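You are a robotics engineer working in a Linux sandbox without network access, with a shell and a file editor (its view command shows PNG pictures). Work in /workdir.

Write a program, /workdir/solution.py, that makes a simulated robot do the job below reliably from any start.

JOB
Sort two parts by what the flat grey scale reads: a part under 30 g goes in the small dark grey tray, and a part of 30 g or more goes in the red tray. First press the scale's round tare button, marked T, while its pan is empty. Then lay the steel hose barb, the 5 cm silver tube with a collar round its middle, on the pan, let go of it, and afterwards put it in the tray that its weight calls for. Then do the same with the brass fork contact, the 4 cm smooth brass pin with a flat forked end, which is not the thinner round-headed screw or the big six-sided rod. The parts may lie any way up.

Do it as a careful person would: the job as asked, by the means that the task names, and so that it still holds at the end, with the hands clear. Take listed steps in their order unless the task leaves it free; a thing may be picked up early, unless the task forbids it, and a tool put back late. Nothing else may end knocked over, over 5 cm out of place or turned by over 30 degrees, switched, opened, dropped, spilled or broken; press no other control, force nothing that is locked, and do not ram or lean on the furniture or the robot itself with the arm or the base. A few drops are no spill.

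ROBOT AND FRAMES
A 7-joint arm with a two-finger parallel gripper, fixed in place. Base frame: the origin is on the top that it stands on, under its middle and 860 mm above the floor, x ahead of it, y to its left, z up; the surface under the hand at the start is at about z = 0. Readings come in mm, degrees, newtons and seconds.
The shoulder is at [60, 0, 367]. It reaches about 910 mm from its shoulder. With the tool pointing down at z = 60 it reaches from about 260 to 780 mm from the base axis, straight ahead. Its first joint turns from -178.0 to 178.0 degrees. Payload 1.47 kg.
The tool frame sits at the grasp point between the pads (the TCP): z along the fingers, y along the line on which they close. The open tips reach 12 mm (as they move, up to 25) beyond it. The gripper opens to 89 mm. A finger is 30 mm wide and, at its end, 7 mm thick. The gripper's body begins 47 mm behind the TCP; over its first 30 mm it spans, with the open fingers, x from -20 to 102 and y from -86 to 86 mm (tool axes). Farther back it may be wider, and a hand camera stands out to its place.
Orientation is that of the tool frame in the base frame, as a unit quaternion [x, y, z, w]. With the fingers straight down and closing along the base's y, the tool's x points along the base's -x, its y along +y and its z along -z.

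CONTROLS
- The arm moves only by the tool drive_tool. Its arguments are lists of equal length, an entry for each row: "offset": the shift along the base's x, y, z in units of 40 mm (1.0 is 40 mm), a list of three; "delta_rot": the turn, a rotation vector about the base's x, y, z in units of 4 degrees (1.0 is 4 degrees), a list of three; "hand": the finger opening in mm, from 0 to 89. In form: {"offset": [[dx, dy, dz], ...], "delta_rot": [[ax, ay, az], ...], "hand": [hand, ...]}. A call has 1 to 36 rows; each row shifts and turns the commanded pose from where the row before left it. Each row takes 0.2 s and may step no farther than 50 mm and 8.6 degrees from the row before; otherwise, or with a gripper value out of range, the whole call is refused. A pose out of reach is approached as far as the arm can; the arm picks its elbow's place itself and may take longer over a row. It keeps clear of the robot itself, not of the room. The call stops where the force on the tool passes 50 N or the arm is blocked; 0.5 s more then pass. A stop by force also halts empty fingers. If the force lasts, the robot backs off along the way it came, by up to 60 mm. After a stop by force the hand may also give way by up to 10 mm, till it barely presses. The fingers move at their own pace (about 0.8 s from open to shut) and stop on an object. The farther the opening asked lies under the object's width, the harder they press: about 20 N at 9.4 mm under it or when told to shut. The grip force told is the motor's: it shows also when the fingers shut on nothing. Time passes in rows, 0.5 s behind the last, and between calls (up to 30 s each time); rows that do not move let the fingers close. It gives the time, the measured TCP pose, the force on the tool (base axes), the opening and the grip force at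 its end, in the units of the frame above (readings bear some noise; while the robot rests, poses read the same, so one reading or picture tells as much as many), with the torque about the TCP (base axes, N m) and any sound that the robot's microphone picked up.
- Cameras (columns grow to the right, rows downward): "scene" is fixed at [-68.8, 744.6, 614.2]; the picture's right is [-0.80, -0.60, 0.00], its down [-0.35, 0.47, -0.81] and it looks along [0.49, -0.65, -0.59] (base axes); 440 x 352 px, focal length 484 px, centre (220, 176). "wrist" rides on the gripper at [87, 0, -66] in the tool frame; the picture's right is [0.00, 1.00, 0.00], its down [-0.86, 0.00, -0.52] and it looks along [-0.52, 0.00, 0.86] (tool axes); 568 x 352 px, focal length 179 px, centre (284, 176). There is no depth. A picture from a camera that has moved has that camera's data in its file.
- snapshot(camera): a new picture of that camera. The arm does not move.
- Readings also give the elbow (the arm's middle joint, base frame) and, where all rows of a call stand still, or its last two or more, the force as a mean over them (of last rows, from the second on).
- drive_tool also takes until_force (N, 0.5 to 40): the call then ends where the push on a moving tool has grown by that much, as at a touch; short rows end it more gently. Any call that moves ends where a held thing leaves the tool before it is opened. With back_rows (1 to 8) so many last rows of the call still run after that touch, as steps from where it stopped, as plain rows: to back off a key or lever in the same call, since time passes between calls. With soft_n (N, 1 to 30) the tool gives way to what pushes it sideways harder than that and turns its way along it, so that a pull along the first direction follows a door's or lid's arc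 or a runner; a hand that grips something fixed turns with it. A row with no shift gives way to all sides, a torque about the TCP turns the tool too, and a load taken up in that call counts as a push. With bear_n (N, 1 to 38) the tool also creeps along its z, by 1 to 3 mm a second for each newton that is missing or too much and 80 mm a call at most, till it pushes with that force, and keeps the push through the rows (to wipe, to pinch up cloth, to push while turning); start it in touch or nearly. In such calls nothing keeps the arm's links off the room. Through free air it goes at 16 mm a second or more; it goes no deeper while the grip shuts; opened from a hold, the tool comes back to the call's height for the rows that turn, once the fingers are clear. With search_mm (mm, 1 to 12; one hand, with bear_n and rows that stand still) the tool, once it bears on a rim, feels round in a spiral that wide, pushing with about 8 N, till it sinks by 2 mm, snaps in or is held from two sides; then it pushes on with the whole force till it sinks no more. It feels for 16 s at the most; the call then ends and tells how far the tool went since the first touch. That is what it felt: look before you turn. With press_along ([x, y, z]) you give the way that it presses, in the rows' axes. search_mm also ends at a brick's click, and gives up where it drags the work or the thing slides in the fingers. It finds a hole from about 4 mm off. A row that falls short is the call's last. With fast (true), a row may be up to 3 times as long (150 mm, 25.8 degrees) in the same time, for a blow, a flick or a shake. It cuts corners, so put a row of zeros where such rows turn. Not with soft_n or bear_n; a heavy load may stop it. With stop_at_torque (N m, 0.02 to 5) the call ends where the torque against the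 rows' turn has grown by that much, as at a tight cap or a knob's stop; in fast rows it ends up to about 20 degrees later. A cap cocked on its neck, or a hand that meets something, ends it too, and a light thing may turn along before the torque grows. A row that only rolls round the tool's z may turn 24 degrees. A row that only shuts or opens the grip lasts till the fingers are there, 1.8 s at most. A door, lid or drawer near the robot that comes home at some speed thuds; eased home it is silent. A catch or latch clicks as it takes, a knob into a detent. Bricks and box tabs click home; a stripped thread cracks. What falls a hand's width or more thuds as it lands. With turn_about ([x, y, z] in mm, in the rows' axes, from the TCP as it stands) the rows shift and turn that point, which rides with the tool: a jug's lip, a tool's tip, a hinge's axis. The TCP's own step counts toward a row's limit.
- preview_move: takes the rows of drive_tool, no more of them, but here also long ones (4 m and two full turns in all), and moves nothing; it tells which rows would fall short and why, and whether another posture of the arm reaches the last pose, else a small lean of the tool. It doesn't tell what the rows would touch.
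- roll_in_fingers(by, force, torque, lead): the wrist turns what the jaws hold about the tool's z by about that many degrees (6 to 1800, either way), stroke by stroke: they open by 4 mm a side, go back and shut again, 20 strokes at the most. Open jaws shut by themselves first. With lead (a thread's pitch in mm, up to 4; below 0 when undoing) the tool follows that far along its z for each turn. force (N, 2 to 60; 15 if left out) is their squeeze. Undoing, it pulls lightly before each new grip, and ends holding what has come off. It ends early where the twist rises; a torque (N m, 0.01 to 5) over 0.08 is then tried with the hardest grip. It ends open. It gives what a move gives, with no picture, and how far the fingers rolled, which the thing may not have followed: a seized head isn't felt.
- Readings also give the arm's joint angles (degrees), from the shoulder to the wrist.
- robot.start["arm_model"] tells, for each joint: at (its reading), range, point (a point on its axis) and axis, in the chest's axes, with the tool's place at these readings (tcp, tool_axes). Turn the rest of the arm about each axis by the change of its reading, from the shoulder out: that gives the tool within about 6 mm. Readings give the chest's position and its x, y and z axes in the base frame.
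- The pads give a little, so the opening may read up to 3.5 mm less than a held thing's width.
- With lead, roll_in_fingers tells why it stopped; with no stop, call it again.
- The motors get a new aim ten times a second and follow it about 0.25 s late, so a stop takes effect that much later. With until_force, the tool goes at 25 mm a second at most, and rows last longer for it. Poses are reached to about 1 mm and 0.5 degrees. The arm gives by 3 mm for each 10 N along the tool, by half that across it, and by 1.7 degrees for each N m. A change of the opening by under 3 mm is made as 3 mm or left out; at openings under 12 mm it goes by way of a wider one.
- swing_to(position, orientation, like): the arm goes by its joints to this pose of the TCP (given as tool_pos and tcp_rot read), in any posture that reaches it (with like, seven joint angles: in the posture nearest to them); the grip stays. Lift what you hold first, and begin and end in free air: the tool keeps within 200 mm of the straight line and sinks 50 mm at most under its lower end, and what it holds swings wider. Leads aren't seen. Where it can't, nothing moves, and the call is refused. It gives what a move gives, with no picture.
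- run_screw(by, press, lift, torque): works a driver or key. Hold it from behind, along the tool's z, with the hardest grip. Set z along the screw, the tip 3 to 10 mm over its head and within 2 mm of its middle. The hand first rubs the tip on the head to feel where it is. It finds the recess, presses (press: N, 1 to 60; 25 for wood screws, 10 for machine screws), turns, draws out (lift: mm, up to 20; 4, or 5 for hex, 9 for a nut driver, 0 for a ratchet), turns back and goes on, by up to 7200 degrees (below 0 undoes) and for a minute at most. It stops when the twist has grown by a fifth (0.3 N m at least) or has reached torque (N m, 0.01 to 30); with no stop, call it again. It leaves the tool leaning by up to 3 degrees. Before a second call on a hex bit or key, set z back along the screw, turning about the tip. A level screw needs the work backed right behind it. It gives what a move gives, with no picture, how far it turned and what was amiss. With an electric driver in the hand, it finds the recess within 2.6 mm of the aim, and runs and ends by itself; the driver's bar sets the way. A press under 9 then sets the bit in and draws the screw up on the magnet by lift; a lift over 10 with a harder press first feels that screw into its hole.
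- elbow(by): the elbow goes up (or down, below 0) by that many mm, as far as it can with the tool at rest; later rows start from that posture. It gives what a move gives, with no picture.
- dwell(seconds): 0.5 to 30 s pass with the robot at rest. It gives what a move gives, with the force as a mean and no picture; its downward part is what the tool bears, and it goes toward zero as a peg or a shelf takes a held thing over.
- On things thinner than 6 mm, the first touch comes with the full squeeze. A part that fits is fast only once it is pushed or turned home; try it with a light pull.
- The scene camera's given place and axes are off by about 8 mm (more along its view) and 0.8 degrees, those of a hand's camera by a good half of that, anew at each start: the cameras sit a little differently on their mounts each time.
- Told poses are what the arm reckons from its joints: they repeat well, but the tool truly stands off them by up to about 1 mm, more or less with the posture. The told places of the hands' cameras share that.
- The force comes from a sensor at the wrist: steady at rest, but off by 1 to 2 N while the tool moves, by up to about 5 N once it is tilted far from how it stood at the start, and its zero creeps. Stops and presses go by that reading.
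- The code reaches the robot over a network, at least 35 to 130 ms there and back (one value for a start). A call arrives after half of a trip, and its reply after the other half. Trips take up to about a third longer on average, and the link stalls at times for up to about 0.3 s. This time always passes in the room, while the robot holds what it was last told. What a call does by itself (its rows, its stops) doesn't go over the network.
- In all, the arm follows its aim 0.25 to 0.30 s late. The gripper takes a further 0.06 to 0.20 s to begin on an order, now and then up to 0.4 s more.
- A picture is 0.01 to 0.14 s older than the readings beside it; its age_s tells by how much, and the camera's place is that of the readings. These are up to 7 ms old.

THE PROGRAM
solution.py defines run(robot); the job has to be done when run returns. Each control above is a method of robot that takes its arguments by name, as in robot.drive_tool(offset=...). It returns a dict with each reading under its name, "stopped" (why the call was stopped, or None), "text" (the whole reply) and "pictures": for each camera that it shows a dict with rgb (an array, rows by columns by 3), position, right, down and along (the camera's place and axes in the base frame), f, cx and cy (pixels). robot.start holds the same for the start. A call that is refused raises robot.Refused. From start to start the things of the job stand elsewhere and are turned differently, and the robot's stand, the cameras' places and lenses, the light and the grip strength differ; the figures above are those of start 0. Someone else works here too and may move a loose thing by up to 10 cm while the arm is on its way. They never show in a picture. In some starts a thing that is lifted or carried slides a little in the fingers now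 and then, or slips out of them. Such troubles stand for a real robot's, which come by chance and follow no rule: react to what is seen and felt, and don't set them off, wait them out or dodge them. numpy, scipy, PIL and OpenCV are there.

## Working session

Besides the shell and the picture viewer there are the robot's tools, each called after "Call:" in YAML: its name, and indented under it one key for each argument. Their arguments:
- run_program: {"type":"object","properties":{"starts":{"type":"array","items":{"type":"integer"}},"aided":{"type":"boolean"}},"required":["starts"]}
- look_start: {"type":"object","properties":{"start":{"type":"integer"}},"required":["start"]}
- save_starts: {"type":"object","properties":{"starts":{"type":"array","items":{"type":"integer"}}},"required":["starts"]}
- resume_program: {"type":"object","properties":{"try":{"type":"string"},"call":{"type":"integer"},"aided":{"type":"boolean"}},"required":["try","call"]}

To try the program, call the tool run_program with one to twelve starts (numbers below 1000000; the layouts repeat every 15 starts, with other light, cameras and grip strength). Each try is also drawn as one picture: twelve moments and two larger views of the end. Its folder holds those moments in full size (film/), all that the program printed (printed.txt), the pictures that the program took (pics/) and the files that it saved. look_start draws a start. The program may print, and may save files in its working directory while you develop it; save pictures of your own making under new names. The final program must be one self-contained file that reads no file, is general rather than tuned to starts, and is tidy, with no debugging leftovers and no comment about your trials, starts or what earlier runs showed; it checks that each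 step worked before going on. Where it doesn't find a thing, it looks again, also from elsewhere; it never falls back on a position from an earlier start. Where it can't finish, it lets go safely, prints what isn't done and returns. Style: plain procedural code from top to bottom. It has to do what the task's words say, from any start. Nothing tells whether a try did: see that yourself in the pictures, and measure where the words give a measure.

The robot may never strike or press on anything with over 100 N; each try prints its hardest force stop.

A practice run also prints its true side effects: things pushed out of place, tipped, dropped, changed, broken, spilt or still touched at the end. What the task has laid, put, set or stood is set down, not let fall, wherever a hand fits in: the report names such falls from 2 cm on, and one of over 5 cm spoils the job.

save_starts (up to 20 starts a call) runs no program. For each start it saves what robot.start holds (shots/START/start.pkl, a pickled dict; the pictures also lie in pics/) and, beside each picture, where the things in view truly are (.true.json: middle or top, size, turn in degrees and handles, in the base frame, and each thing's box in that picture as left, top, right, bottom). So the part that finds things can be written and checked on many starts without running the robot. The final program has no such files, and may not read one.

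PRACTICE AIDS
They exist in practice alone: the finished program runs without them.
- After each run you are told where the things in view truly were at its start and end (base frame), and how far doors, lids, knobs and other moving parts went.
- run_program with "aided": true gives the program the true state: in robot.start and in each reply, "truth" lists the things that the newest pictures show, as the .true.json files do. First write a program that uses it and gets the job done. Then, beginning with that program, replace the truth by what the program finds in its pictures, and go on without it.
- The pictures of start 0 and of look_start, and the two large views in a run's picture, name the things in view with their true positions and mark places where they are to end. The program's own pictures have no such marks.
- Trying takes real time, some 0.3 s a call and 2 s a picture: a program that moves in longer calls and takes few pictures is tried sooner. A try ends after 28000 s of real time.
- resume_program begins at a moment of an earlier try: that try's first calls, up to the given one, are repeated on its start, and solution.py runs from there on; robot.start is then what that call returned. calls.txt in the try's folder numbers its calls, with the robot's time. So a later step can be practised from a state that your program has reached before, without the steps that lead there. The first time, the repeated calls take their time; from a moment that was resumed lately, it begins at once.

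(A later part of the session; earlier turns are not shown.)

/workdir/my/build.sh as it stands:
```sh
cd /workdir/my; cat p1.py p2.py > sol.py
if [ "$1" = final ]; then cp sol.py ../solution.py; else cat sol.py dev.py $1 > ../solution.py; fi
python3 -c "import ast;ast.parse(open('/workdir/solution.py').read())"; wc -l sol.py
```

```bash
cd /workdir && sh my/build.sh final && wc -l solution.py && python3 -m py_compile solution.py && sed -n 1,330p solution.py
```

```text
966 sol.py
966 solution.py
"""Tare the scale, weigh two small parts on it and lay each in the tray that its weight calls for."""
import cv2
import numpy as np
from scipy import ndimage, optimize
from scipy.spatial import cKDTree
from scipy.spatial.transform import Rotation

# Lengths are in mm, angles in degrees. A thing's yaw is the heading of its length.
LIMIT_GRAMS = 30
BOXES = {"scale": (220, 170, 18), "grey tray": (90, 70, 18), "red tray": (110, 85, 22)}
PARTS = {"hose barb": (51, 13, 18), "fork contact": (40, 11, 12)}
FLOORS = {"bench": 0, "scale": 18, "grey tray": 4, "red tray": 4}
# Places on the scale, whose yaw points away from its display.
PAN, DISPLAY, BUTTON = (18, 0), (-86, 0), (-86, -55)
# How the metals' colours differ from the grey of the scale.
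TINTS = {"hose barb": (-0.05, -0.28), "fork contact": (0.45, 0.36)}
# The display's type: the digits and the unit, drawn in cells of 1.22 mm.
GLYPHS = """
...++++... ....++.... ...++++... ...+++.... ......++.. ..+++++++. ....+++... .++++++++. ...++++... ...++++... ..........
..#####+.. ..+###+... ..######.. .+#####+.. .....###+. .+######+. ..+#####.. +########. .+######.. .+#####+.. ..........
.+##++##+. .+####+... .###++##+. .###++##+. ....+###.. .+#++++++. .+##++##+. .++++++##. .##+++##+. .###++##+. ..........
.##+..+#+. .#+.##+... .##+..+##. +##...+##. ...+#+##+. .+#+...... .+#+...+.. ......##+. .##+..+##. +##...+##. ..++++.+++
.##...+##. ....##+... ......+##. ......+#+. ...##.##+. .##+.++... .##+...... .....+#+.. .##+..+##. +##...+##. .+#######+
+##...+##. ....##+... ......##+. ....++##.. ..+#+.##+. .#######+. .##++##+.. .....##... .+##++##+. +##+..+##. .##+..+##+
+##...+##. ....##+... ....+###.. ...+###... .+#+..##+. .###++###. .#######+. ....+#+... ..+####+.. .###++###. .##+...##+
+##...+##. ....##+... ...+###... ...+++##+. .##...##+. .++...+##+ .##+..+##. ...+##.... .+#+.+##+. .+####+##. +##....##+
.##...+##. ....##+... ..+##+.... ......+##. +#++++##++ .......##+ .##+...##+ ...+#+.... +##...+##. ...++.+##. +##....##+
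.##+..+##. ....##+... .+##+..... +++...+##. +######### .++....##+ .##+...##+ ...##+.... +##...+##. ..+...+#+. .##+...##+
.+##..##+. ....##+... .###+++++. +##+..+##. .+++++##++ .##+..+##. .+##..+##. ..+##..... +##+..+##. .##+.+##+. .##+..+##+
..#####+.. .########+ +########. .+######+. ......##+. .+######+. ..######+. ..+##..... .+######+. .+#####+.. .+####+##+
...++++... .+++++++++ .++++++++. ..+###++.. ......++.. ..++##++.. ...+###+.. ..+++..... ..+###++.. ..++#++... ..++++.##+
"""
# The score that two sightings of a thing have to reach on average.
SURE = {"scale": 0.42, "grey tray": 0.42, "red tray": 0.42, "hose barb": 0.57, "fork contact": 0.48}
CAMERA = np.array([87, 0, -66])
# The hand and wrist as balls: the middle in the tool's axes, and the radius.
HAND = np.array([(x, side * y, z, radius) for side in (-1, 1) for x, y, z, radius in (
    (0, 13, 8, 18), (0, 24, -20, 22), (0, 38, -48, 22), (0, 44, -74, 28), (0, 14, -76, 30), (40, 16, -76, 28),
    (76, 18, -75, 28), (0, 26, -115, 42), (0, 8, -165, 48), (0, 8, -220, 50), (0, 8, -275, 55), (0, 8, -330, 60))])
# This far above the bench a held part passes over the trays and hasn't far to fall; the tool is then at about LOW_Z.
LIFT, LOW_Z = 41, 68

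state = {}
things = {}


# Geometry

def heading(degrees):
    return np.stack([np.cos(np.radians(degrees)), np.sin(np.radians(degrees))], -1)


def bearing(xy):
    return np.degrees(np.arctan2(xy[1], xy[0]))


def wrap(degrees, period=360):
    return (degrees + period / 2) % period - period / 2


def ramp(value, zero, one):
    return np.clip((value - zero) / (one - zero), 0, 1)


def spot_on(thing, offset):
    return thing["xy"] + np.asarray(offset) @ heading(thing["yaw"] + np.array([0, 90]))


def outside(points, xy, yaw, size):
    """How far points lie outside a rectangle; below zero inside it."""
    return (np.abs((points - xy) @ heading(yaw + np.array([0, 90])).T) - np.array(size[:2]) / 2).max(-1)


def outside_box(points, name):
    return outside(points, things[name]["xy"], things[name]["yaw"], BOXES[name])


def make_grid(xy, half_x, half_y, cell, yaw=0.0):
    steps = [cell * np.arange(-round(half / cell), round(half / cell) + 1) for half in (half_x, half_y)]
    return spot_on({"xy": np.asarray(xy), "yaw": yaw}, np.stack(np.meshgrid(*steps), -1))


def at_height(xy, z):
    return np.concatenate([xy, np.full(np.shape(xy)[:-1] + (1,), float(z))], -1)


def tip_reach(opening):
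    return 24.9 - 0.0027 * (opening - 20.0) ** 2


# Pictures

def camera_pose(view, mount=None):
    mount = state["mount"] if mount is None else mount
    turn = Rotation.from_rotvec(mount[3:], degrees=True).as_matrix()
    return view["place"] + view["axes"] @ mount[:3], view["axes"] @ turn


def project(view, points):
    place, axes = camera_pose(view)
    local = (points - place) @ axes
    return np.clip(view["f"] * local[..., :2] / np.maximum(local[..., 2:], 1e-3) + view["centre"], -9999, 9999)


def on_plane(view, pixels, z, mount=None):
    place, axes = camera_pose(view, mount)
    flat = (pixels - view["centre"]) / view["f"]
    rays = np.concatenate([flat, np.ones_like(flat[..., :1])], -1) @ axes.T
    return place[:2] + rays[..., :2] * (z - place[2]) / rays[..., 2:]


def covered(view, corners):
    """The pixels that a convex body with these corners covers."""
    mask = np.zeros(view["rgb"].shape[:2], np.uint8)
    return cv2.fillConvexPoly(mask, cv2.convexHull(np.round(project(view, corners)).astype(np.int32)), 1) > 0


def make_view(picture, position, axes, opening, holding):
    """A wrist picture with its camera's data and the mask of what the hand leaves in sight."""
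    view = {"rgb": np.asarray(picture["rgb"], np.float32), "place": np.asarray(picture["position"], float),
            "axes": np.column_stack([picture["right"], picture["down"], picture["along"]]),
            "f": picture["f"], "centre": np.array([picture["cx"], picture["cy"]]) - 0.5}
    half, tip = opening / 2, tip_reach(opening)
    slabs = [(38, [(-70, -46), (70, -46), (-70, -60), (70, -60)])]
    if holding:
        slabs.append((32, [(-half, tip), (half, tip), (-half, tip - 18), (half, tip - 18)]))
    for side in (-1, 1):
        slabs.append((16, np.array([(half - 1, tip + 1), (half + 8, tip + 1), (half + 14, -12), (half - 1, -40)]) * (side, 1)))
        slabs.append((19, np.array([(half, tip - 34), (half + 18, tip - 34), (half * 0.6 + 62, -46), (5, -46)]) * (side, 1)))
    hand = [covered(view, np.array([(x, y, z) for y, z in outline for x in (-deep, deep)]) @ axes.T + position)
            for deep, outline in slabs]
    view["shown"] = ~ndimage.maximum_filter(np.any(hand, 0), 7)
    return view


def top_view(view, grid, z, shown=True):
    """The picture laid onto a level grid at height z, and which cells it shows."""
    pixels = project(view, at_height(grid, z)).astype(np.float32)
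    seen = cv2.remap((view["shown"] & shown).astype(np.uint8), pixels, None, cv2.INTER_NEAREST) > 0
    return cv2.remap(view["rgb"], pixels, None, cv2.INTER_LINEAR, borderMode=cv2.BORDER_REPLICATE), seen


def lightness(rgb):
    return np.log(rgb + 6).mean(-1)


def tint(rgb):
    """Warmth (red over blue) and greenness (green over both), which shadows hardly change."""
    r, g, b = np.moveaxis(np.log(rgb + 6), -1, 0)
    return np.stack([r - b, 4 * (2 * g - r - b)], -1)


def is_wood(rgb):
    colour = tint(rgb)
    return (colour[..., 0] > 0.35) & (np.abs(colour[..., 1] + 0.1) < 0.8)


def calibrate(views, centre):
    """Find how the camera sits on its mount, so that the bench's grain agrees between views."""
    grid = make_grid(centre, 420, 420, 2)
    maps = []
    for view in views:
        rgb, seen = top_view(view, grid, 0)
        light = lightness(rgb)
        grain = np.clip(cv2.GaussianBlur(light, (0, 0), 0.8) - cv2.GaussianBlur(light, (0, 0), 4), -0.04, 0.04)
        good = seen & is_wood(cv2.blur(rgb, (3, 3)))
        maps.append((grain * good, cv2.blur(good.astype(np.float32), (33, 33)) > 0.97))
    pairs = []
    for i, j in zip(*np.triu_indices(len(views), 1)):
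        first, second = [], []
        for row, col in np.argwhere((maps[i][1] & maps[j][1])[32:-32:12, 32:-32:12]) * 12 + 32:
            match = cv2.matchTemplate(maps[j][0][row - 28:row + 29, col - 28:col + 29],
                                      maps[i][0][row - 16:row + 17, col - 16:col + 17], cv2.TM_CCOEFF_NORMED)
            r, c = np.unravel_index(match.argmax(), match.shape)
            if match[r, c] > 0.45 and 0 < r < 24 and 0 < c < 24:
                shift = [k - 12 + (a - b) / (2 * (a + b - 2 * m) - 1e-9)
                         for k, (a, m, b) in ((c, match[r, c - 1:c + 2]), (r, match[r - 1:r + 2, c]))]
                first.append([*grid[row, col], 0])
                second.append([*(grid[row, col] + 2 * np.array(shift)), 0])
        if first:
            pairs.append((views[i], project(views[i], np.array(first)), views[j], project(views[j], np.array(second))))

    def gaps(mount):
        apart = [(on_plane(a, p, 0, mount) - on_plane(b, q, 0, mount)).ravel() for a, p, b, q in pairs]
        return np.concatenate(apart + [mount / (5, 5, 5, 0.5, 0.5, 0.5)])

    for soft in (4, 1):
        state["mount"] = optimize.least_squares(gaps, state["mount"], loss="cauchy", f_scale=soft).x


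def edge_points(view, neighbours):
    """The edges that a view shows, placed in space by their shift in views taken beside it."""
    def mean(image):
        return cv2.blur(image, (7, 7))

    own, *others = [cv2.GaussianBlur(lightness(v["rgb"]), (0, 0), 0.8) - 4.5 for v in [view] + neighbours]
    size, shown = own.shape[::-1], view["shown"].astype(np.float32)
    own_mean = mean(own)
    own_spread = mean(own * own) - own_mean ** 2
    corners = np.array([[100, 50], [400, 50], [400, 200], [100, 200]], np.float32)
    top = view["place"][2]
    levels = top - 1 / np.linspace(1 / (top + 150), 1 / 130, 80)
    scores = np.zeros((len(levels),) + own.shape, np.float32)
    for score, z in zip(scores, levels):
        spots = at_height(on_plane(view, corners, z), z)
        for neighbour, other in zip(neighbours, others):
            warp = cv2.getPerspectiveTransform(project(neighbour, spots).astype(np.float32), corners)
            moved = cv2.warpPerspective(other, warp, size)
            moved_mean = mean(moved)
            spread = np.abs(own_spread * (mean(moved * moved) - moved_mean ** 2))
            both = mean(shown * cv2.warpPerspective(shown, warp, size)) > 0.99
            score += both * (mean(own * moved) - own_mean * moved_mean) / (np.sqrt(spread) + 1e-4) / len(neighbours)
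    best = scores.argmax(0)
    rival = np.where(np.abs(np.arange(len(levels))[:, None, None] - best) > 4, scores, 0).max(0)
    slope = np.hypot(*np.gradient(own))
    good = (scores.max(0) > np.maximum(0.88, rival + 0.06)) & (slope > 0.6 * ndimage.maximum_filter(slope, 7))
    rows, cols = np.nonzero(good & (best < len(levels) - 1))
    z = levels[best[rows, cols]]
    return np.column_stack([on_plane(view, np.column_stack([cols, rows]), z[:, None]), z])


def map_obstacles(points, views):
    """Map columns under all raised points, less those through which other views see the bench.

    Where no view shows the air above a point, the thing may be taller and wider than it seems.
    """
    def count(masks, points):
        return sum(ndimage.map_coordinates(mask.astype(float), project(view, points).T[::-1], order=0)
                   for view, mask in zip(views, masks))

    points = points[(points[:, 2] > 40) & (np.hypot(points[:, 0], points[:, 1]) < 1000)]
    points = points[outside_box(points[:, :2], "scale") > 10]
    points = points[count([ndimage.minimum_filter(is_wood(view["rgb"]) & view["shown"], 5) for view in views], points) < 2]
    points = points[cKDTree(points).query(points, 30)[0][:, -1] < 25]
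    cells = np.round(points[:, :2] / 8).astype(int) + 128
    heights, topless = np.zeros((2, 256, 256))
    np.maximum.at(heights, tuple(cells.T), points[:, 2])
    topless[tuple(cells[count([view["shown"] for view in views], points + (0, 0, 50)) == 0].T)] = 1
    heights[ndimage.binary_dilation(topless, iterations=2)] = 440
    columns = np.argwhere(heights[..., None] > np.arange(0, 440, 8)) - (128, 128, 0)
    state.update(heights=ndimage.maximum_filter(heights, 3), obstacles=cKDTree(8.0 * np.vstack([columns, (0, 0, 0)])))


def is_hidden(camera, spots):
    """Whether a mapped obstacle stands between the camera and spots on the bench."""
    hidden = False
    for share in np.linspace(0.06, 0.9, 28):
        cells = np.clip(np.round((spots + share * (camera[..., :2] - spots)) / 8).astype(int) + 128, 0, 255)
        hidden = hidden | (state["heights"][cells[..., 0], cells[..., 1]] > share * camera[..., 2])
    return hidden


def map_clutter(views):
    """Map the broad patches, other than the scale and trays, where no survey has shown bare bench."""
    grid = make_grid((0, 0), 1000, 1000, 2)
    bare = [is_wood(cv2.blur(rgb, (2, 2))) & seen for rgb, seen in (top_view(view, grid, 0) for view in views)]
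    bare = np.any(bare + [outside_box(grid, name) < 10 for name in BOXES], 0) & (np.linalg.norm(grid, axis=-1) > 235)
    broad = ndimage.distance_transform_edt(~ndimage.binary_opening(bare, iterations=3)) > 8
    state["clutter"] &= ndimage.distance_transform_edt(~broad) < 9


def is_cluttered(spots):
    return ndimage.map_coordinates(state["clutter"], np.moveaxis(spots / 2 + 500, -1, 0)[::-1], order=0, mode="nearest")


# Finding things

def best_rectangle(signs, seen, grid, size, rim, yaws):
    """The rectangle with the most signs all along its inside and the fewest in a rim round it."""
    cell = np.linalg.norm(grid[0, 1] - grid[0, 0])
    reach = round((np.hypot(*size[:2]) / 2 + rim) / cell)
    local, centres = make_grid((0, 0), reach * cell, reach * cell, cell), grid[reach:-reach, reach:-reach]
    layers = [(signs * seen).astype(np.float32), seen.astype(np.float32)]
    best = {"score": -9}
    for yaw in yaws:
        out = outside(local, 0, yaw, size)
        inner = ramp(out, cell / 2, -cell / 2) * ramp(out, -3 * rim, -2 * rim)
        outer = ramp(out, -cell / 2, cell / 2) * ramp(out, rim + cell / 2, rim - cell / 2)
        ends = [inner * ramp(side * local @ heading(yaw), 0.1 * size[0], 0.3 * size[0]) for side in (-1, 1)]
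        (around, around_seen), *insides = [
            [cv2.matchTemplate(layer, (mask / mask.sum()).astype(np.float32), cv2.TM_CCORR) for layer in layers]
            for mask in [outer, inner] + ends * (size[0] < 60)]
        insides = [total / np.maximum(share, 0.75) for total, share in insides]
        score = (insides[0] + np.min(insides, 0)) / 2 - (around + 0.02) / (around_seen + 0.02)
        row, col = np.unravel_index(score.argmax(), score.shape)
        if score[row, col] > best["score"]:
            best = {"score": score[row, col], "xy": centres[row, col], "yaw": yaw}
    return best


def search(views, signs_of, size, rim, near, span):
    """Fit a rectangle within span of a place, first roughly and then finely."""
    found, yaws = {"xy": near}, np.arange(0, 180, 10)
    for cell, span in ((rim / 3, span), (rim / 6, 0.7 * rim)):
        half = span + np.hypot(*size[:2]) / 2 + rim
        grid = make_grid(found["xy"], half, half, cell)
        signs, seen = np.array([signs_of(view, grid) for view in views]).swapaxes(0, 1)
        mean = (signs * seen).sum(0) / np.maximum(seen.sum(0), min(len(views), 2))
        found = best_rectangle(mean, seen.max(0), grid, size, rim, yaws)
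        yaws = found["yaw"] + np.arange(-8, 9)
    return found


def box_signs(view, grid, name):
    """Cells that have the box's colour both at its foot and at its top, and the cells in sight."""
    layers = []
    for z in (0, BOXES[name][2]):
        rgb, seen = top_view(view, grid, z)
        warmth, green = np.moveaxis(tint(rgb) - state["grey"], -1, 0)
        if name == "red tray":
            signs = ramp(green, -0.8, -2.2) * ramp(warmth, 0.1, 0.4)
        else:
            signs = ramp(warmth, 0.35, 0.1) * ramp(np.abs(green), 1.3, 0.9) * ramp(warmth, -0.5, -0.3)
        if name == "grey tray":
            signs *= ramp(lightness(rgb) - state["light"], 0.55, 0.25) * (outside_box(grid, "scale") > 0)
        layers.append((signs, seen))
    return np.min(layers, 0)


def display_green(views, scale):
    """The most green that any view shows where a scale so placed has its display."""
    shots = [top_view(view, make_grid(spot_on(scale, DISPLAY), 9, 26, 2, scale["yaw"]), FLOORS["scale"]) for view in views]
    return max(np.median((tint(rgb) - state["grey"])[..., 1] * seen) for rgb, seen in shots)


def find_box(views, name, near, span):
    found = search(views, lambda view, grid: box_signs(view, grid, name), BOXES[name], 10, near, span)
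    known = things.get(name, found)["yaw"]
    found["yaw"] = known + wrap(found["yaw"] - known, 180)
    # The green display tells the scale's ends apart, but glare can bleach it in any one view.
```

```bash
cd /workdir && sed -n 330,660p solution.py
```

```text
    # The green display tells the scale's ends apart, but glare can bleach it in any one view.
    if name == "scale" and len(views) > 1:
        found["yaw"] = max(found["yaw"] + np.array([0, 180]), key=lambda yaw: display_green(views, dict(found, yaw=yaw)))
    return dict(found, posture="flat")


def box_corners(name, grow, heights):
    flat = spot_on(things[name], np.array([(1, 1), (1, -1), (-1, -1), (-1, 1)]) * (np.array(BOXES[name][:2]) / 2 + grow))
    return np.concatenate([at_height(flat, z) for z in heights])


def floor_pixels(view, floor):
    """The pixels that show the bare bench, the scale's top or the inside of a tray."""
    if floor == "bench":
        pixels = np.moveaxis(np.indices(view["shown"].shape)[::-1], 0, -1)
        boxes = [covered(view, box_corners(name, 3, (0, size[2]))) for name, size in BOXES.items()]
        return ~np.any(boxes + [is_cluttered(on_plane(view, pixels, z)) for z in (-3, 14)], 0)
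    margin = 8 if floor == "scale" else 4
    return np.all([covered(view, box_corners(floor, -margin, [z])) for z in (FLOORS[floor] + 4, BOXES[floor][2])], 0)


def part_signs(view, grid, name, floor, z):
    """Cells at height z whose colour lies toward the part's metal from that of the floor round them.

    Steel is only a little pinker than the grey tray, so there its streaks of light count as well.
    """
    def around(values):
        return cv2.blur(values.astype(np.float32), (round(70 / cell),) * 2) + 1e-4

    cell = np.linalg.norm(grid[0, 1] - grid[0, 0])
    rgb, seen = top_view(view, grid, z, floor_pixels(view, floor))
    if floor == "bench":
        seen &= ~is_hidden(view["place"], grid)
    if not seen.any():
        return np.zeros((2,) + seen.shape)
    rgb = cv2.GaussianBlur(rgb, (0, 0), 1.0 / cell)
    colour, light = tint(rgb) - state["grey"], lightness(rgb) - state["light"]
    if floor == "bench":
        plain = seen & (colour[..., 0] > 0.22) & (np.abs(colour[..., 1] + 0.2) < 0.7)
    else:
        plain = seen & (np.linalg.norm(colour - np.median(colour[seen], 0), axis=-1) < 0.8)
    ground = around(colour * plain[..., None]) / around(plain)[..., None]
    toward = TINTS[name] - ground
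    signs = ramp(((colour - ground) * toward).sum(-1) / np.maximum((toward ** 2).sum(-1), 0.05), 0.15, 0.65)
    foreign = np.linalg.norm(colour - TINTS[name], axis=-1)
    signs *= ramp(foreign, 1.3, 0.9)
    streak = round(7 / cell)
    signs = np.where(light > around(light * plain) / around(plain) + 0.25, ndimage.grey_closing(signs, streak), signs)
    if floor == "bench":
        signs *= ~ndimage.maximum_filter(seen & ~plain & (foreign > 1.5), round(10 / cell)) * ramp(light, -1.5, -1.1)
    if (name, floor) == ("hose barb", "grey tray"):
        streaks = ndimage.grey_closing(light, streak) - ndimage.grey_opening(light, streak)
        streaks *= ndimage.minimum_filter(seen, streak)
        pinker = cv2.blur((ground - colour)[..., 1], (streak // 2 + 1,) * 2)
        signs = ramp(pinker + 0.07 * ramp(ndimage.grey_closing(streaks, streak), 0.1, 0.3), 0.05, 0.13)
    for spot in state["ruled out"]:
        signs *= np.linalg.norm(grid - spot, axis=-1) > 30
    return signs, seen * ramp(around(plain) / around(seen), 0.35, 0.6)


def leaning_signs(view, grid, name):
    """The signs of a part over all floors together, at the height of the boxes' edges."""
    signs, seen = np.array([part_signs(view, grid, name, floor, 19) for floor in FLOORS]).swapaxes(0, 1)
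    return (signs * (seen > 0)).max(0), seen.max(0)


def fit_on_floors(views, name, near, span, size, height):
    """For each floor within span of a place, the best fit of a part's outline at this height above it."""
    finds = []
    for floor, level in FLOORS.items():
        centre, reach = near, span
        if floor != "bench":
            if outside_box(near, floor) > span:
                continue
            if span > BOXES[floor][0] / 2:
                centre, reach = things[floor]["xy"], BOXES[floor][0] / 2
        found = search(views, lambda view, grid: part_signs(view, grid, name, floor, level + height), size, 6, centre, reach)
        finds.append(dict(found, floor=floor))
    return finds


def find_part(views, name, near, span, may_stand=False):
    """The best fit of a part that lies flat, leans on the edge of a box or, failing these, stands on end.

    A leaning part looks shorter and shows nothing where it crosses the edge, which its score allows for.
    """
    size = length, _, thickness = PARTS[name]
    finds = [dict(found, posture="flat") for found in fit_on_floors(views, name, near, span, size, thickness / 2 - 1)]
    found = search(views, lambda view, grid: leaning_signs(view, grid, name), size, 6, near, span)
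    ends = spot_on(found, [(-0.4 * length, 0), (0.4 * length, 0)])
    if any(outside_box(ends, box).min() < -3 < 3 < outside_box(ends, box).max() for box in BOXES):
        finds.append(dict(found, floor="bench", posture="leaning", score=found["score"] + 0.1))
    if may_stand and max(found["score"] for found in finds) < SURE[name]:
        tops = fit_on_floors(views, name, near, span, (size[1] + 1,) * 2, length - 6)
        finds += [dict(found, posture="standing") for found in tops]
    return max(finds, key=lambda found: found["score"])


def find(views, name, near, span, posture=None):
    return find_box(views, name, near, span) if name in BOXES else find_part(views, name, near, span, posture == "standing")


def read_display(view):
    """The whole grams that the display shows, or None where it can't be made out."""
    scale = things["scale"]
    rgb, seen = top_view(view, make_grid(spot_on(scale, DISPLAY), 36, 17, 0.61, scale["yaw"] - 90), FLOORS["scale"])
    light = lightness(rgb[::-1])
    ink = cv2.morphologyEx(light, cv2.MORPH_BLACKHAT, np.ones((13, 13)))
    *digits, unit = np.array([[[".+#".index(mark) for mark in word] for word in line.split()]
                              for line in GLYPHS.strip().splitlines()], np.float32).swapaxes(0, 1)
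    scores = []
    for grams in range(100):
        text = np.hstack([digits[grams // 10] * (grams >= 10), digits[grams % 10], np.zeros_like(unit)[:, :5], unit])
        text = cv2.GaussianBlur(cv2.resize(text, None, fx=2, fy=2), (0, 0), 0.8)
        scores.append(cv2.matchTemplate(ink, text, cv2.TM_CCOEFF_NORMED).max())
    return int(np.argmax(scores)) if seen[10:-10, 10:-10].all() and max(scores) > 0.78 else None


def free_room(view, name, floor, centre):
    """A function that tells how far points on a floor lie from walls and from other things."""
    grid = make_grid(centre, 90, 90, 1)
    rgb, seen = top_view(view, grid, FLOORS[floor] + 5)
    free = np.ones_like(seen)
    for other, thing in things.items():
        out = outside(grid, thing["xy"], thing["yaw"], {**BOXES, **PARTS}[other])
        if other == name:
            seen &= (out > 4) | (state["held"] == name)
        else:
            free &= out < -3 if other == floor else out > 0
    colour = tint(cv2.blur(rgb, (3, 3)))
    if (free & seen).any():
        odd = seen & (np.linalg.norm(colour - np.median(colour[free & seen], 0), axis=-1) > 1.1)
        free &= ~ndimage.binary_opening(odd, iterations=2)
    room = ndimage.distance_transform_edt(free) - ndimage.distance_transform_edt(~free)
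    return lambda points: ndimage.map_coordinates(room, (points - grid[0, 0]).T[::-1], order=1, mode="nearest")


# Moving

def tool_axes(yaw, lean=0):
    """The tool pointing down with its camera toward yaw, leaned so that the camera looks more downward."""
    return Rotation.from_euler("ZXY", [yaw, 180, lean], degrees=True).as_matrix()


def hand_pose(xy, z, yaw):
    """A pose of the downward tool, with its yaw counted within the wrist's range."""
    return np.array([xy[0], xy[1], z, bearing(xy) + wrap(yaw - bearing(xy))], float)


def tool_now():
    return np.array(state["reply"]["tool_pos"], float), Rotation.from_quat(state["reply"]["tcp_rot"]).as_matrix()


def pose_now():
    position, axes = tool_now()
    return hand_pose(position, position[2], bearing(axes[:, 1]) + 90)


def note(reply, may_stop=False):
    """Keep the newest readings, and raise if the held part is gone or the arm was stopped unexpectedly."""
    state["reply"] = reply
    name, lost = state["held"], "left the tool" in (reply["stopped"] or "")
    if name and (lost or reply["width"] < 6):
        state["held"] = None
        things[name] = dict(things[name], xy=pose_now()[:2], score=0)
        raise RuntimeError(f"the {name} slipped out of the fingers")
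    if lost or reply["stopped"] and not may_stop:
        raise RuntimeError(f"the arm was stopped ({reply['stopped']})")
    return reply


def drive(robot, goal, step=35, **guard):
    """Go straight to a pose of the downward tool, or as far as it gets."""
    start = pose_now()
    rows = int(np.clip(np.ceil(max(np.linalg.norm((goal - start)[:3]) / step, abs(goal[3] - start[3]) / 7.5)), 1, 36))
    axes = [tool_now()[1]] + [tool_axes(yaw) for yaw in np.linspace(start[3], goal[3], rows + 1)[1:]]
    turns = np.array([Rotation.from_matrix(b @ a.T).as_rotvec(degrees=True) for a, b in zip(axes, axes[1:])])
    turns *= np.minimum(1, 8.5 / (np.linalg.norm(turns, axis=1, keepdims=True) + 1e-9))
    return note(robot.drive_tool(offset=[((goal - start)[:3] / rows / 40).tolist()] * rows, delta_rot=(turns / 4).tolist(),
                                 hand=[state["opening"]] * rows, **guard), may_stop=True)


def shift(robot, by):
    """Shift the tool without turning it."""
    rows = int(np.ceil(np.linalg.norm(by) / 40 + 1e-6))
    return note(robot.drive_tool(offset=[(np.array(by) / rows / 40).tolist()] * rows, delta_rot=[[0, 0, 0]] * rows,
                                 hand=[state["opening"]] * rows))


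def set_fingers(robot, opening):
    state["opening"] = float(opening)
    return shift(robot, (0, 0, 0))["width"]


def swing(robot, camera, yaw, lean):
    """Bring the camera to a high place, with the elbow up."""
    axes = tool_axes(yaw, lean)
    position = camera - axes @ CAMERA
    note(robot.swing_to(position=position.tolist(), orientation=Rotation.from_matrix(axes).as_quat().tolist(),
                        like=[bearing(position), 0, 0, 130, 0, 50, wrap(bearing(position) - yaw)]))


def headroom(poses):
    """The room granted to the wrist, whose air no picture shows: less for poses that are high and far from the middle."""
    return (500 - poses[:, 2] - np.linalg.norm(poses[:, :2] - state["centre"], axis=1)) / 3


def clearance(poses):
    """How far the hand keeps from obstacles, mapped or felt, and from the ends of its reach, up to 40 mm."""
    poses = np.atleast_2d(poses)
    ahead, across = heading(poses[:, None, 3]), heading(poses[:, None, 3] + 90)
    balls = np.dstack([poses[:, None, :2] + HAND[:, :1] * ahead + HAND[:, 1:2] * across, poses[:, None, 2] - HAND[:, 2]])
    gap = (state["obstacles"].query(balls, distance_upper_bound=110)[0] - HAND[:, 3]).min(1)
    for bump in state["bumps"]:
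        gap = np.minimum(gap, np.linalg.norm(poses[:, :3] - bump, axis=1) / 2)
    radius = np.hypot(poses[:, 0], poses[:, 1])
    return np.minimum(np.min([gap, headroom(poses), radius - 245, 795 - radius], 0), 40)


def awkwardness(poses):
    """A cost for poses that come near obstacles, wind up the wrist or need a long turn."""
    poses = np.atleast_2d(poses)
    wound = np.abs(poses[:, 3] - bearing(poses.T))
    return (0.12 * np.maximum(35 - clearance(poses), 0) ** 2 + 0.5 * np.maximum(wound - 120, 0) + 10 * np.maximum(wound - 155, 0)
            + 0.06 * np.abs(poses[:, 3] - pose_now()[3]))


def travel(robot, goal):
    """Go to a pose by the shortest way that keeps clear, round obstacles rather than over them."""
    if clearance(goal)[0] < -20:
        raise RuntimeError("there is no room for the hand")
    start = pose_now()
    middle = (start + goal)[:2] / 2
    vias = [middle, start[:2], goal[:2]] + [middle + r * heading(a) for r in (70, 140) for a in range(0, 360, 45)]
    low, high = sorted((start[2], goal[2]))
    routes = []
    for z in (high, max(low, LOW_Z), high + 70, high + 150, high + 240):
        for via in vias:
            for yaw in ((start[3] + goal[3]) / 2, start[3], goal[3]):
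                route = np.array([start, [*start[:2], z, start[3]], [*via, z, yaw], [*goal[:2], z, goal[3]], goal])
                lengths = np.linalg.norm(np.diff(route, axis=0), axis=1)
                gaps = [clearance(np.linspace(a, b, int(n / 15) + 2)) for a, b, n in zip(route, route[1:], lengths)]
                tight = sum(n * np.mean(np.maximum(30 - gap, 0) ** 2) for n, gap in zip(lengths, gaps))
                routes.append((lengths.sum() + 2 * abs(z - high) + tight / 20 + 0.01 * len(routes), route, gaps))
        if min(cost for cost, _, _ in routes) < 4 * (z - high + 70):
            break
    _, route, gaps = min(routes, key=lambda entry: entry[0])
    if np.allclose(route[2], (route[1] + route[3]) / 2):
        route, gaps = route[[0, 1, 3, 4]], [gaps[0], np.r_[gaps[1], gaps[2]], gaps[3]]
    for before, pose, gap in zip(route, route[1:], gaps):
        guard = {"until_force": 8} if gap.min() < 20 or state["bumps"] else {}
        if np.abs(pose - pose_now()).max() > 2 and drive(robot, pose, 25 if state["held"] else 35, **guard)["stopped"]:
            state["bumps"].append(pose_now()[:3])
            drive(robot, before, until_force=8)
            raise RuntimeError("something is in the hand's way")


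def descend(robot, z, step, force):
    """Go straight down to z or to a touch; tell the height reached."""
    goal = state["over"].copy()
    goal[2] = z
    reply = drive(robot, goal, step, until_force=force)
    if not reply["stopped"] and np.linalg.norm(reply["tool_pos"] - goal[:3]) > 5:
        raise RuntimeError("the arm fell short")
    return reply["tool_pos"][2]


def hover(robot, pose, z):
    state["over"] = np.array([pose[0], pose[1], z, pose[3]])
    travel(robot, state["over"])


def go_home(robot):
    travel(robot, hand_pose(state["centre"], 300, bearing(state["centre"])))


def untwist(robot):
    """Swing back to the elbow-up posture if the elbow has drifted aside or the wrist has flipped, which shortens the reach."""
    _, _, twist, _, _, bend, _ = state["reply"]["joint angles"]
    if bend < -30 or not state["held"] and (abs(twist) > 45 or bend < 0):
        go_home(robot)
        swing(robot, at_height(state["centre"], 370), bearing(state["centre"]), 0)


def rise(robot, z):
    height = z - pose_now()[2]
    if height > 2:
        shift(robot, (0, 0, height))


# Looking

def take_picture(robot):
    note(robot.dwell(seconds=0.5))
    picture = robot.snapshot(camera="wrist")["pictures"]["wrist"]
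    return make_view(picture, *tool_now(), state["reply"]["width"], state["held"])


def look_at(robot, xy, z, slant, yaw=None):
    """Take a picture of a spot from a clear pose at about height z, if possible with the camera toward yaw."""
    poses = np.array([hand_pose(xy + (slant * (height - CAMERA[2]) - CAMERA[0]) * heading(turn), height, turn)
                      for height in z + np.array([0, 40, 90, 150]) for turn in range(0, 360, 15)])
    cameras = poses[:, :3] + np.column_stack([CAMERA[0] * heading(poses[:, 3]), [-CAMERA[2]] * len(poses)])
    cost = awkwardness(poses) + 0.6 * (poses[:, 2] - z) + 4 * np.maximum(50 - headroom(poses), 0)
    cost += 15 * sum(is_hidden(cameras, spot) for spot in make_grid(xy, 25, 25, 25).reshape(-1, 2))
    if yaw is not None:
        cost += 0.4 * np.abs(wrap(poses[:, 3] - yaw))
    state["opening"] = 0.0
    travel(robot, poses[cost.argmin()])
    return take_picture(robot)


def find_workplace(robot):
    """Look down from high up, where the fixed camera points and where the hand began, till the scale is plain to see."""
    scene = robot.start["pictures"]["scene"]
    place, along = np.array(scene["position"]), np.array(scene["along"])
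    ways = bearing(place - along * place[2] / along[2]), bearing(robot.start["tool_pos"])
    for way, turn in [(way, turn) for turn in (0, 80, -80) for way in ways]:
        spot = 500 * heading(way)
        swing(robot, at_height(spot, 480), way + turn, 33)
        view = take_picture(robot)
        wood = view["rgb"][is_wood(view["rgb"]) & view["shown"]]
        if len(wood) < 5000:
            continue
        state["grey"] = np.median(tint(wood), 0) - (0.59, 0.05)
        state["light"] = np.percentile(lightness(wood), 75)
        scale, tray = [find_box([view], name, spot, 550) for name in ("scale", "red tray")]
        if scale["score"] > SURE["scale"] + 0.1:
            middle = 2 * scale["xy"] + tray["xy"] * (tray["score"] > SURE["red tray"])
            state["centre"] = 500 * heading(bearing(middle))
            return
```

```bash
cd /workdir && sed -n 660,1000p solution.py
```

```text
            return
    raise RuntimeError("the scale was not found")


def survey(robot):
    """See the workplace from four sides, fit the camera, find the scale and trays and map the obstacles."""
    centre = state["centre"]
    outward, sideways = heading(bearing(centre) + np.array([0, 90]))
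    stations = []
    for out, side, turn in ((-20, 130, -90), (70, -20, -30), (-30, -130, 30), (-90, 10, 100)):
        swing(robot, at_height(centre + out * outward + side * sideways, 470), bearing(centre) + turn, 20)
        stations.append([take_picture(robot)])
        for step in (outward, sideways - outward):
            shift(robot, at_height(40 * step, 0))
            stations[-1].append(take_picture(robot))
    swing(robot, at_height(centre, 370), bearing(centre), 0)
    views = [station[0] for station in stations]
    for _ in range(2):
        calibrate(views, centre)
    for name in BOXES:
        things[name] = find_box(views, name, centre, 400)
    points = np.concatenate([edge_points(view, neighbours) for view, *neighbours in stations])
    map_obstacles(points, views)
    map_clutter(views)
    return views


def is_same(found, known, slack):
    """Whether two sightings agree. A part that doesn't lie flat seems to point another way from each side."""
    aligned = found["posture"] != "flat" or abs(wrap(found["yaw"] - known["yaw"], 180)) < 15
    return aligned and np.linalg.norm(found["xy"] - known["xy"]) < (7 if found["posture"] == "standing" else slack)


def look_for(robot, name, guess, lenient=False):
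    """Look round a guessed place from changing sides and heights, till two sightings agree."""
    low = 190 if name == "scale" else LOW_Z if state["held"] else 130
    sure, span = 0.28 if lenient else SURE[name], 70 if lenient or guess["posture"] == "standing" else 130
    sightings, aim, yaw = [guess], guess["xy"], None
    for higher, slant in ((0, 0.2), (0, 0.25), (50, 0.45), (50, 0.25), (120, 0.3), (30, 0.3)):
        if any(clearance([hand_pose(aim, z, turn) for turn in range(0, 360, 15)]).max() < -15 for z in (LOW_Z, low + higher)):
            continue
        view = look_at(robot, aim, low + higher, slant, yaw)
        found = find([view], name, aim, span, guess["posture"])
        if lenient and found["posture"] == "flat":
            found["posture"] = "unclear"
        agreeing = [other["score"] for other in sightings if is_same(found, other, 12)]
        if agreeing and found["score"] > sure - min(max(agreeing) - sure, 0.07):
            things[name] = found
            return view
        sightings.append(found)
        aim, yaw = (found if found["score"] > sure - 0.1 else guess)["xy"], pose_now()[3] + 100
    return None


def locate(robot, name):
    """Find a thing afresh, and return the view that shows it.

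    Look near where it was, else anywhere, else near where it was for a part on end or for a poorer likeness.
    """
    state["ruled out"] = []
    view = look_for(robot, name, things[name])
    if view:
        return view
    go_home(robot)
    views = survey(robot)
    for _ in range(3 if name in PARTS else 1):
        guess = find(views, name, state["centre"], 350)
        view = look_for(robot, name, guess) if guess["score"] > SURE[name] - 0.15 else None
        if view:
            return view
        state["ruled out"].append(guess["xy"])
    state["ruled out"] = []
    if name in PARTS:
        view = (look_for(robot, name, dict(things[name], posture="standing", score=0))
                or look_for(robot, name, dict(things[name], posture="unclear"), lenient=True))
    if not view:
        raise LookupError(f"the {name} was not found")
    return view


def locate_neighbours(robot, name):
    """Find afresh the boxes whose edges lie close to a part, since its fall can shift them; tell if there are any."""
    close = [box for box in BOXES if abs(outside_box(things[name]["xy"], box)) < 40]
    for box in close:
        locate(robot, box)
    return bool(close)


def still_there(robot, name, slack):
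    """Check from right above a thing that it hasn't moved.

    Glare can hide it from there, so a doubt is dropped once a fresh look has found it in the same place.
    """
    known, doubted = things[name], state["doubted"].pop(name, None)
    if doubted and is_same(known, doubted, slack):
        return True
    found = find([take_picture(robot)], name, known["xy"], 60, known["posture"])
    if found["score"] > 0.35 and is_same(found, known, slack):
        return True
    state["doubted"][name] = known
    return False


def read_scale(robot):
    """Read the display from one side after another, till two readings agree."""
    readings = []
    for _ in range(2):
        for turn, slant in ((180, 0.1), (180, 0.45), (270, 0.45), (0, 0.45), (90, 0.45)):
            scale = things["scale"]
            grams = read_display(look_at(robot, spot_on(scale, DISPLAY), 110, slant, scale["yaw"] + turn))
            if grams is not None and grams in readings:
                return grams
            readings.append(grams)
        locate(robot, "scale")
    raise RuntimeError("the display could not be read")


# The job

def tare(robot):
    """Press the tare button with the shut fingers till it clicks, and see that the scale reads zero."""
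    for force in (4, 6, 9):
        view = locate(robot, "scale")
        for name in PARTS:
            found = find_part([view], name, spot_on(things["scale"], PAN), 50)
            if found["floor"] == "scale" and found["score"] > SURE[name]:
                locate(robot, name)
                if things[name]["floor"] == "scale":
                    raise LookupError(f"the pan is not empty: the {name} lies on it")
        button = spot_on(things["scale"], BUTTON)
        poses = np.array([hand_pose(button, FLOORS["scale"] + tip_reach(0), yaw) for yaw in range(0, 360, 15)])
        pose = poses[awkwardness(poses).argmin()]
        hover(robot, pose, LOW_Z)
        descend(robot, pose[2] + 10, 4, force)
        descend(robot, pose[2] - 3, 1, force)
        clicked = "click" in state["reply"]["text"]
        rise(robot, LOW_Z)
        if clicked and read_scale(robot) == 0:
            return
        if not clicked:
            go_home(robot)
            survey(robot)
    raise RuntimeError("the tare button did not take")


def outline(pose, half_x, inner_y, outer_y):
    """Points that cover two strips, one on each side of the tool's middle."""
    local = [(x, side * y) for x in np.linspace(-half_x, half_x, 5) for y in (inner_y, outer_y) for side in (-1, 1)]
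    return spot_on({"xy": pose[:2], "yaw": pose[3]}, local)


def plan_grip(view, name):
    """The best grip: square across the part's middle, or, where walls leave no room, off its middle or by its ends."""
    part, (length, _, thickness) = things[name], PARTS[name]
    leaning, length = part["posture"] == "leaning", thickness if part["posture"] == "standing" else length
    room = free_room(view, name, part["floor"], part["xy"])
    grips = []
    for turn in (0, *range(60, 121, 6)):
        aslant, lengthwise = np.abs(heading(turn))
        width = thickness * aslant + length * lengthwise
        play = max(11 - aslant * length / 2, 0) if turn else min(17, length / 2 - 3)
        for yaw in part["yaw"] + turn + np.array([0, 180]):
            for along in np.unique(np.linspace(-play, play, 5)):
                pose = hand_pose(part["xy"] + along * heading(yaw), FLOORS[part["floor"]] + tip_reach(width) + 1.8, yaw)
                missed = sum(np.linalg.norm((pose - other)[:2]) < 6 and abs(wrap(pose[3] - other[3], 180)) < 15
                             for other in state["missed"])
                cost = (60 + abs(turn - 90)) * bool(turn) + 2 * abs(along) + 70 * missed + awkwardness(pose)[0]
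                for spare in (22, 13, 8):
                    half = (width + spare) / 2
                    lacking = 0 if leaning else max(4 - room(outline(pose, 15, half, half + 9)).min(), 0)
                    grips.append({"cost": cost + (0.1 + 0.2 * lengthwise) * (22 - spare) ** 2 + 8 * lacking ** 2, "pose": pose,
                                  "width": width, "opening": width + spare, "square": not (turn or along or leaning)})
    return min(grips, key=lambda grip: grip["cost"])


def pick_up(robot, name, view):
    part, grip = things[name], plan_grip(view, name)
    pose, state["opening"] = grip["pose"], float(grip["opening"])
    hover(robot, pose, pose[2] + 55)
    if not still_there(robot, name, 8):
        raise RuntimeError(f"the {name} doesn't show where it was")
    set_fingers(robot, grip["opening"])
    state["missed"].append(pose)
    if descend(robot, pose[2], 3, 4) > pose[2] + (25 if part["posture"] == "leaning" else 3):
        raise RuntimeError(f"the fingers met something on the way down to the {name}")
    if part["posture"] == "leaning":
        shift(robot, (0, 0, 2.5))
    if not max(PARTS[name][2] - 7.5, 7) < set_fingers(robot, 0) < grip["width"] + 4:
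        set_fingers(robot, grip["opening"])
        raise RuntimeError(f"the fingers did not close on the {name}")
    over_floor = pose_now()[2] - FLOORS[part["floor"]]
    state.update(held=name, grip=grip, over_floor=over_floor, missed=[])
    drive(robot, np.array([*pose[:2], over_floor + LIFT, pose[3]]), 10)


def plan_place(view, floor):
    """The pose at which the held part and the opening fingers have the most room in a tray."""
    name, tray = state["held"], things[floor]
    room = free_room(view, name, floor, tray["xy"])
    poses = np.array([hand_pose(xy, FLOORS[floor] + state["over_floor"], tray["yaw"] + turn)
                      for xy in make_grid(tray["xy"], 24, 16, 4, tray["yaw"]).reshape(-1, 2) for turn in range(0, 360, 15)])
    half = state["reply"]["width"] / 2
    gaps = np.array([room(np.concatenate([outline(pose, 15, half, half + 15), outline(pose, PARTS[name][0] / 2, 0, 8)])).min()
                     for pose in poses])
    return poses[(awkwardness(poses) + 1.5 * np.maximum(16 - gaps, 0) ** 2).argmin()]


def let_go(robot, floor, early):
    """Lower the held part till it rests on the floor below, at most so many mm early, and open the fingers."""
    rest, lowest = FLOORS[floor] + state["over_floor"], FLOORS[floor] + tip_reach(state["reply"]["width"]) - 2
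    descend(robot, rest + 8, 3, 4)
    if not any(descend(robot, lowest, 1, force) < rest + slack for force, slack in ((2, 2), (3, 5), (7, early))):
        state["grip"]["square"] = False
        raise RuntimeError("the part met something on the way down")
    name, state["held"] = state["held"], None
    things[name] = dict(things[name], xy=state["over"][:2], yaw=state["over"][3], score=SURE[name] + 0.1)
    set_fingers(robot, state["reply"]["width"] + 12)
    drive(robot, state["over"] + (0, 0, 20, 0), 10)


def set_down(robot, floor):
    """Lay the held part on the pan or in a tray.

    An early touch on the open pan is a part that hangs low in the fingers; over a tray it could be the rim.
    """
    if floor == "scale":
        poses = np.array([hand_pose(spot_on(things[floor], PAN), FLOORS[floor] + state["over_floor"], yaw)
                          for yaw in things[floor]["yaw"] + np.arange(0, 360, 15)])
        pose = poses[(awkwardness(poses) + 0.3 * np.abs(poses[:, 3] - bearing(poses.T))).argmin()]
    else:
        pose = plan_place(locate(robot, floor), floor)
    hover(robot, pose, state["over_floor"] + LIFT)
    if not still_there(robot, floor, 35 if floor == "scale" else 8):
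        if floor == "scale":
            locate(robot, floor)
        raise RuntimeError(f"the {floor} doesn't show where it was")
    let_go(robot, floor, LIFT if floor == "scale" else 10)


def sort_part(robot, name):
    """Weigh a part and lay it in its tray, deciding each step from where the part is seen to be.

    A part that couldn't be gripped squarely goes by way of the pan, where it is gripped anew.
    """
    tray, laid = None, False
    for _ in range(16):
        try:
            rise(robot, LOW_Z)
            untwist(robot)
            if not state["held"]:
                view = locate(robot, name)
                if things[name]["floor"] != tray and locate_neighbours(robot, name):
                    view = locate(robot, name)
                if things[name]["floor"] == tray:
                    return tray
                on_pan = outside(things[name]["xy"], spot_on(things["scale"], PAN), things["scale"]["yaw"], (90, 90)) < 0
                if tray is None and laid and on_pan:
                    grams = read_scale(robot)
                    laid = False
                    if grams == 0:
                        raise RuntimeError("the scale shows no weight")
                    tray = "grey tray" if grams < LIMIT_GRAMS else "red tray"
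                    print(f"The {name} weighs {grams} g.")
                pick_up(robot, name, view)
            set_down(robot, tray if tray and state["grip"]["square"] else "scale")
            laid = True
        except RuntimeError as trouble:
            print(f"Trying again: {trouble}.")
    raise LookupError(f"too many tries with the {name}")


def withdraw(robot):
    """Lay down what is still held, if possible where it came from, and take the hand up, clear of everything."""
    if state["held"]:
        try:
            hover(robot, state["grip"]["pose"], state["over_floor"] + LIFT)
        except RuntimeError:
            state["over"] = pose_now()
    if state["held"]:
        let_go(robot, "bench", np.inf)
    if "obstacles" in state:
        go_home(robot)


def run(robot):
    things.clear()
    state.clear()
    state.update({"reply": robot.start, "mount": np.zeros(6), "opening": 0.0, "held": None, "clutter": True,
                  "missed": [], "bumps": [], "ruled out": [], "doubted": {}})
    to_do = ["tare the scale"] + [f"weigh and sort the {name}" for name in PARTS]
    try:
        rise(robot, 340)
        find_workplace(robot)
        views = survey(robot)
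        for name in PARTS:
            things[name] = find_part(views, name, state["centre"], 350)
        tare(robot)
        to_do.pop(0)
        for name in PARTS:
            print(f"The {name} lies in the {sort_part(robot, name)}.")
            to_do.pop(0)
    except (RuntimeError, LookupError, robot.Refused) as trouble:
        print(f"Stopped: {trouble}. Not done: {'; '.join(to_do)}.")
    try:
        withdraw(robot)
    except (RuntimeError, robot.Refused) as trouble:
        print(f"The hand could not withdraw: {trouble}.")
```

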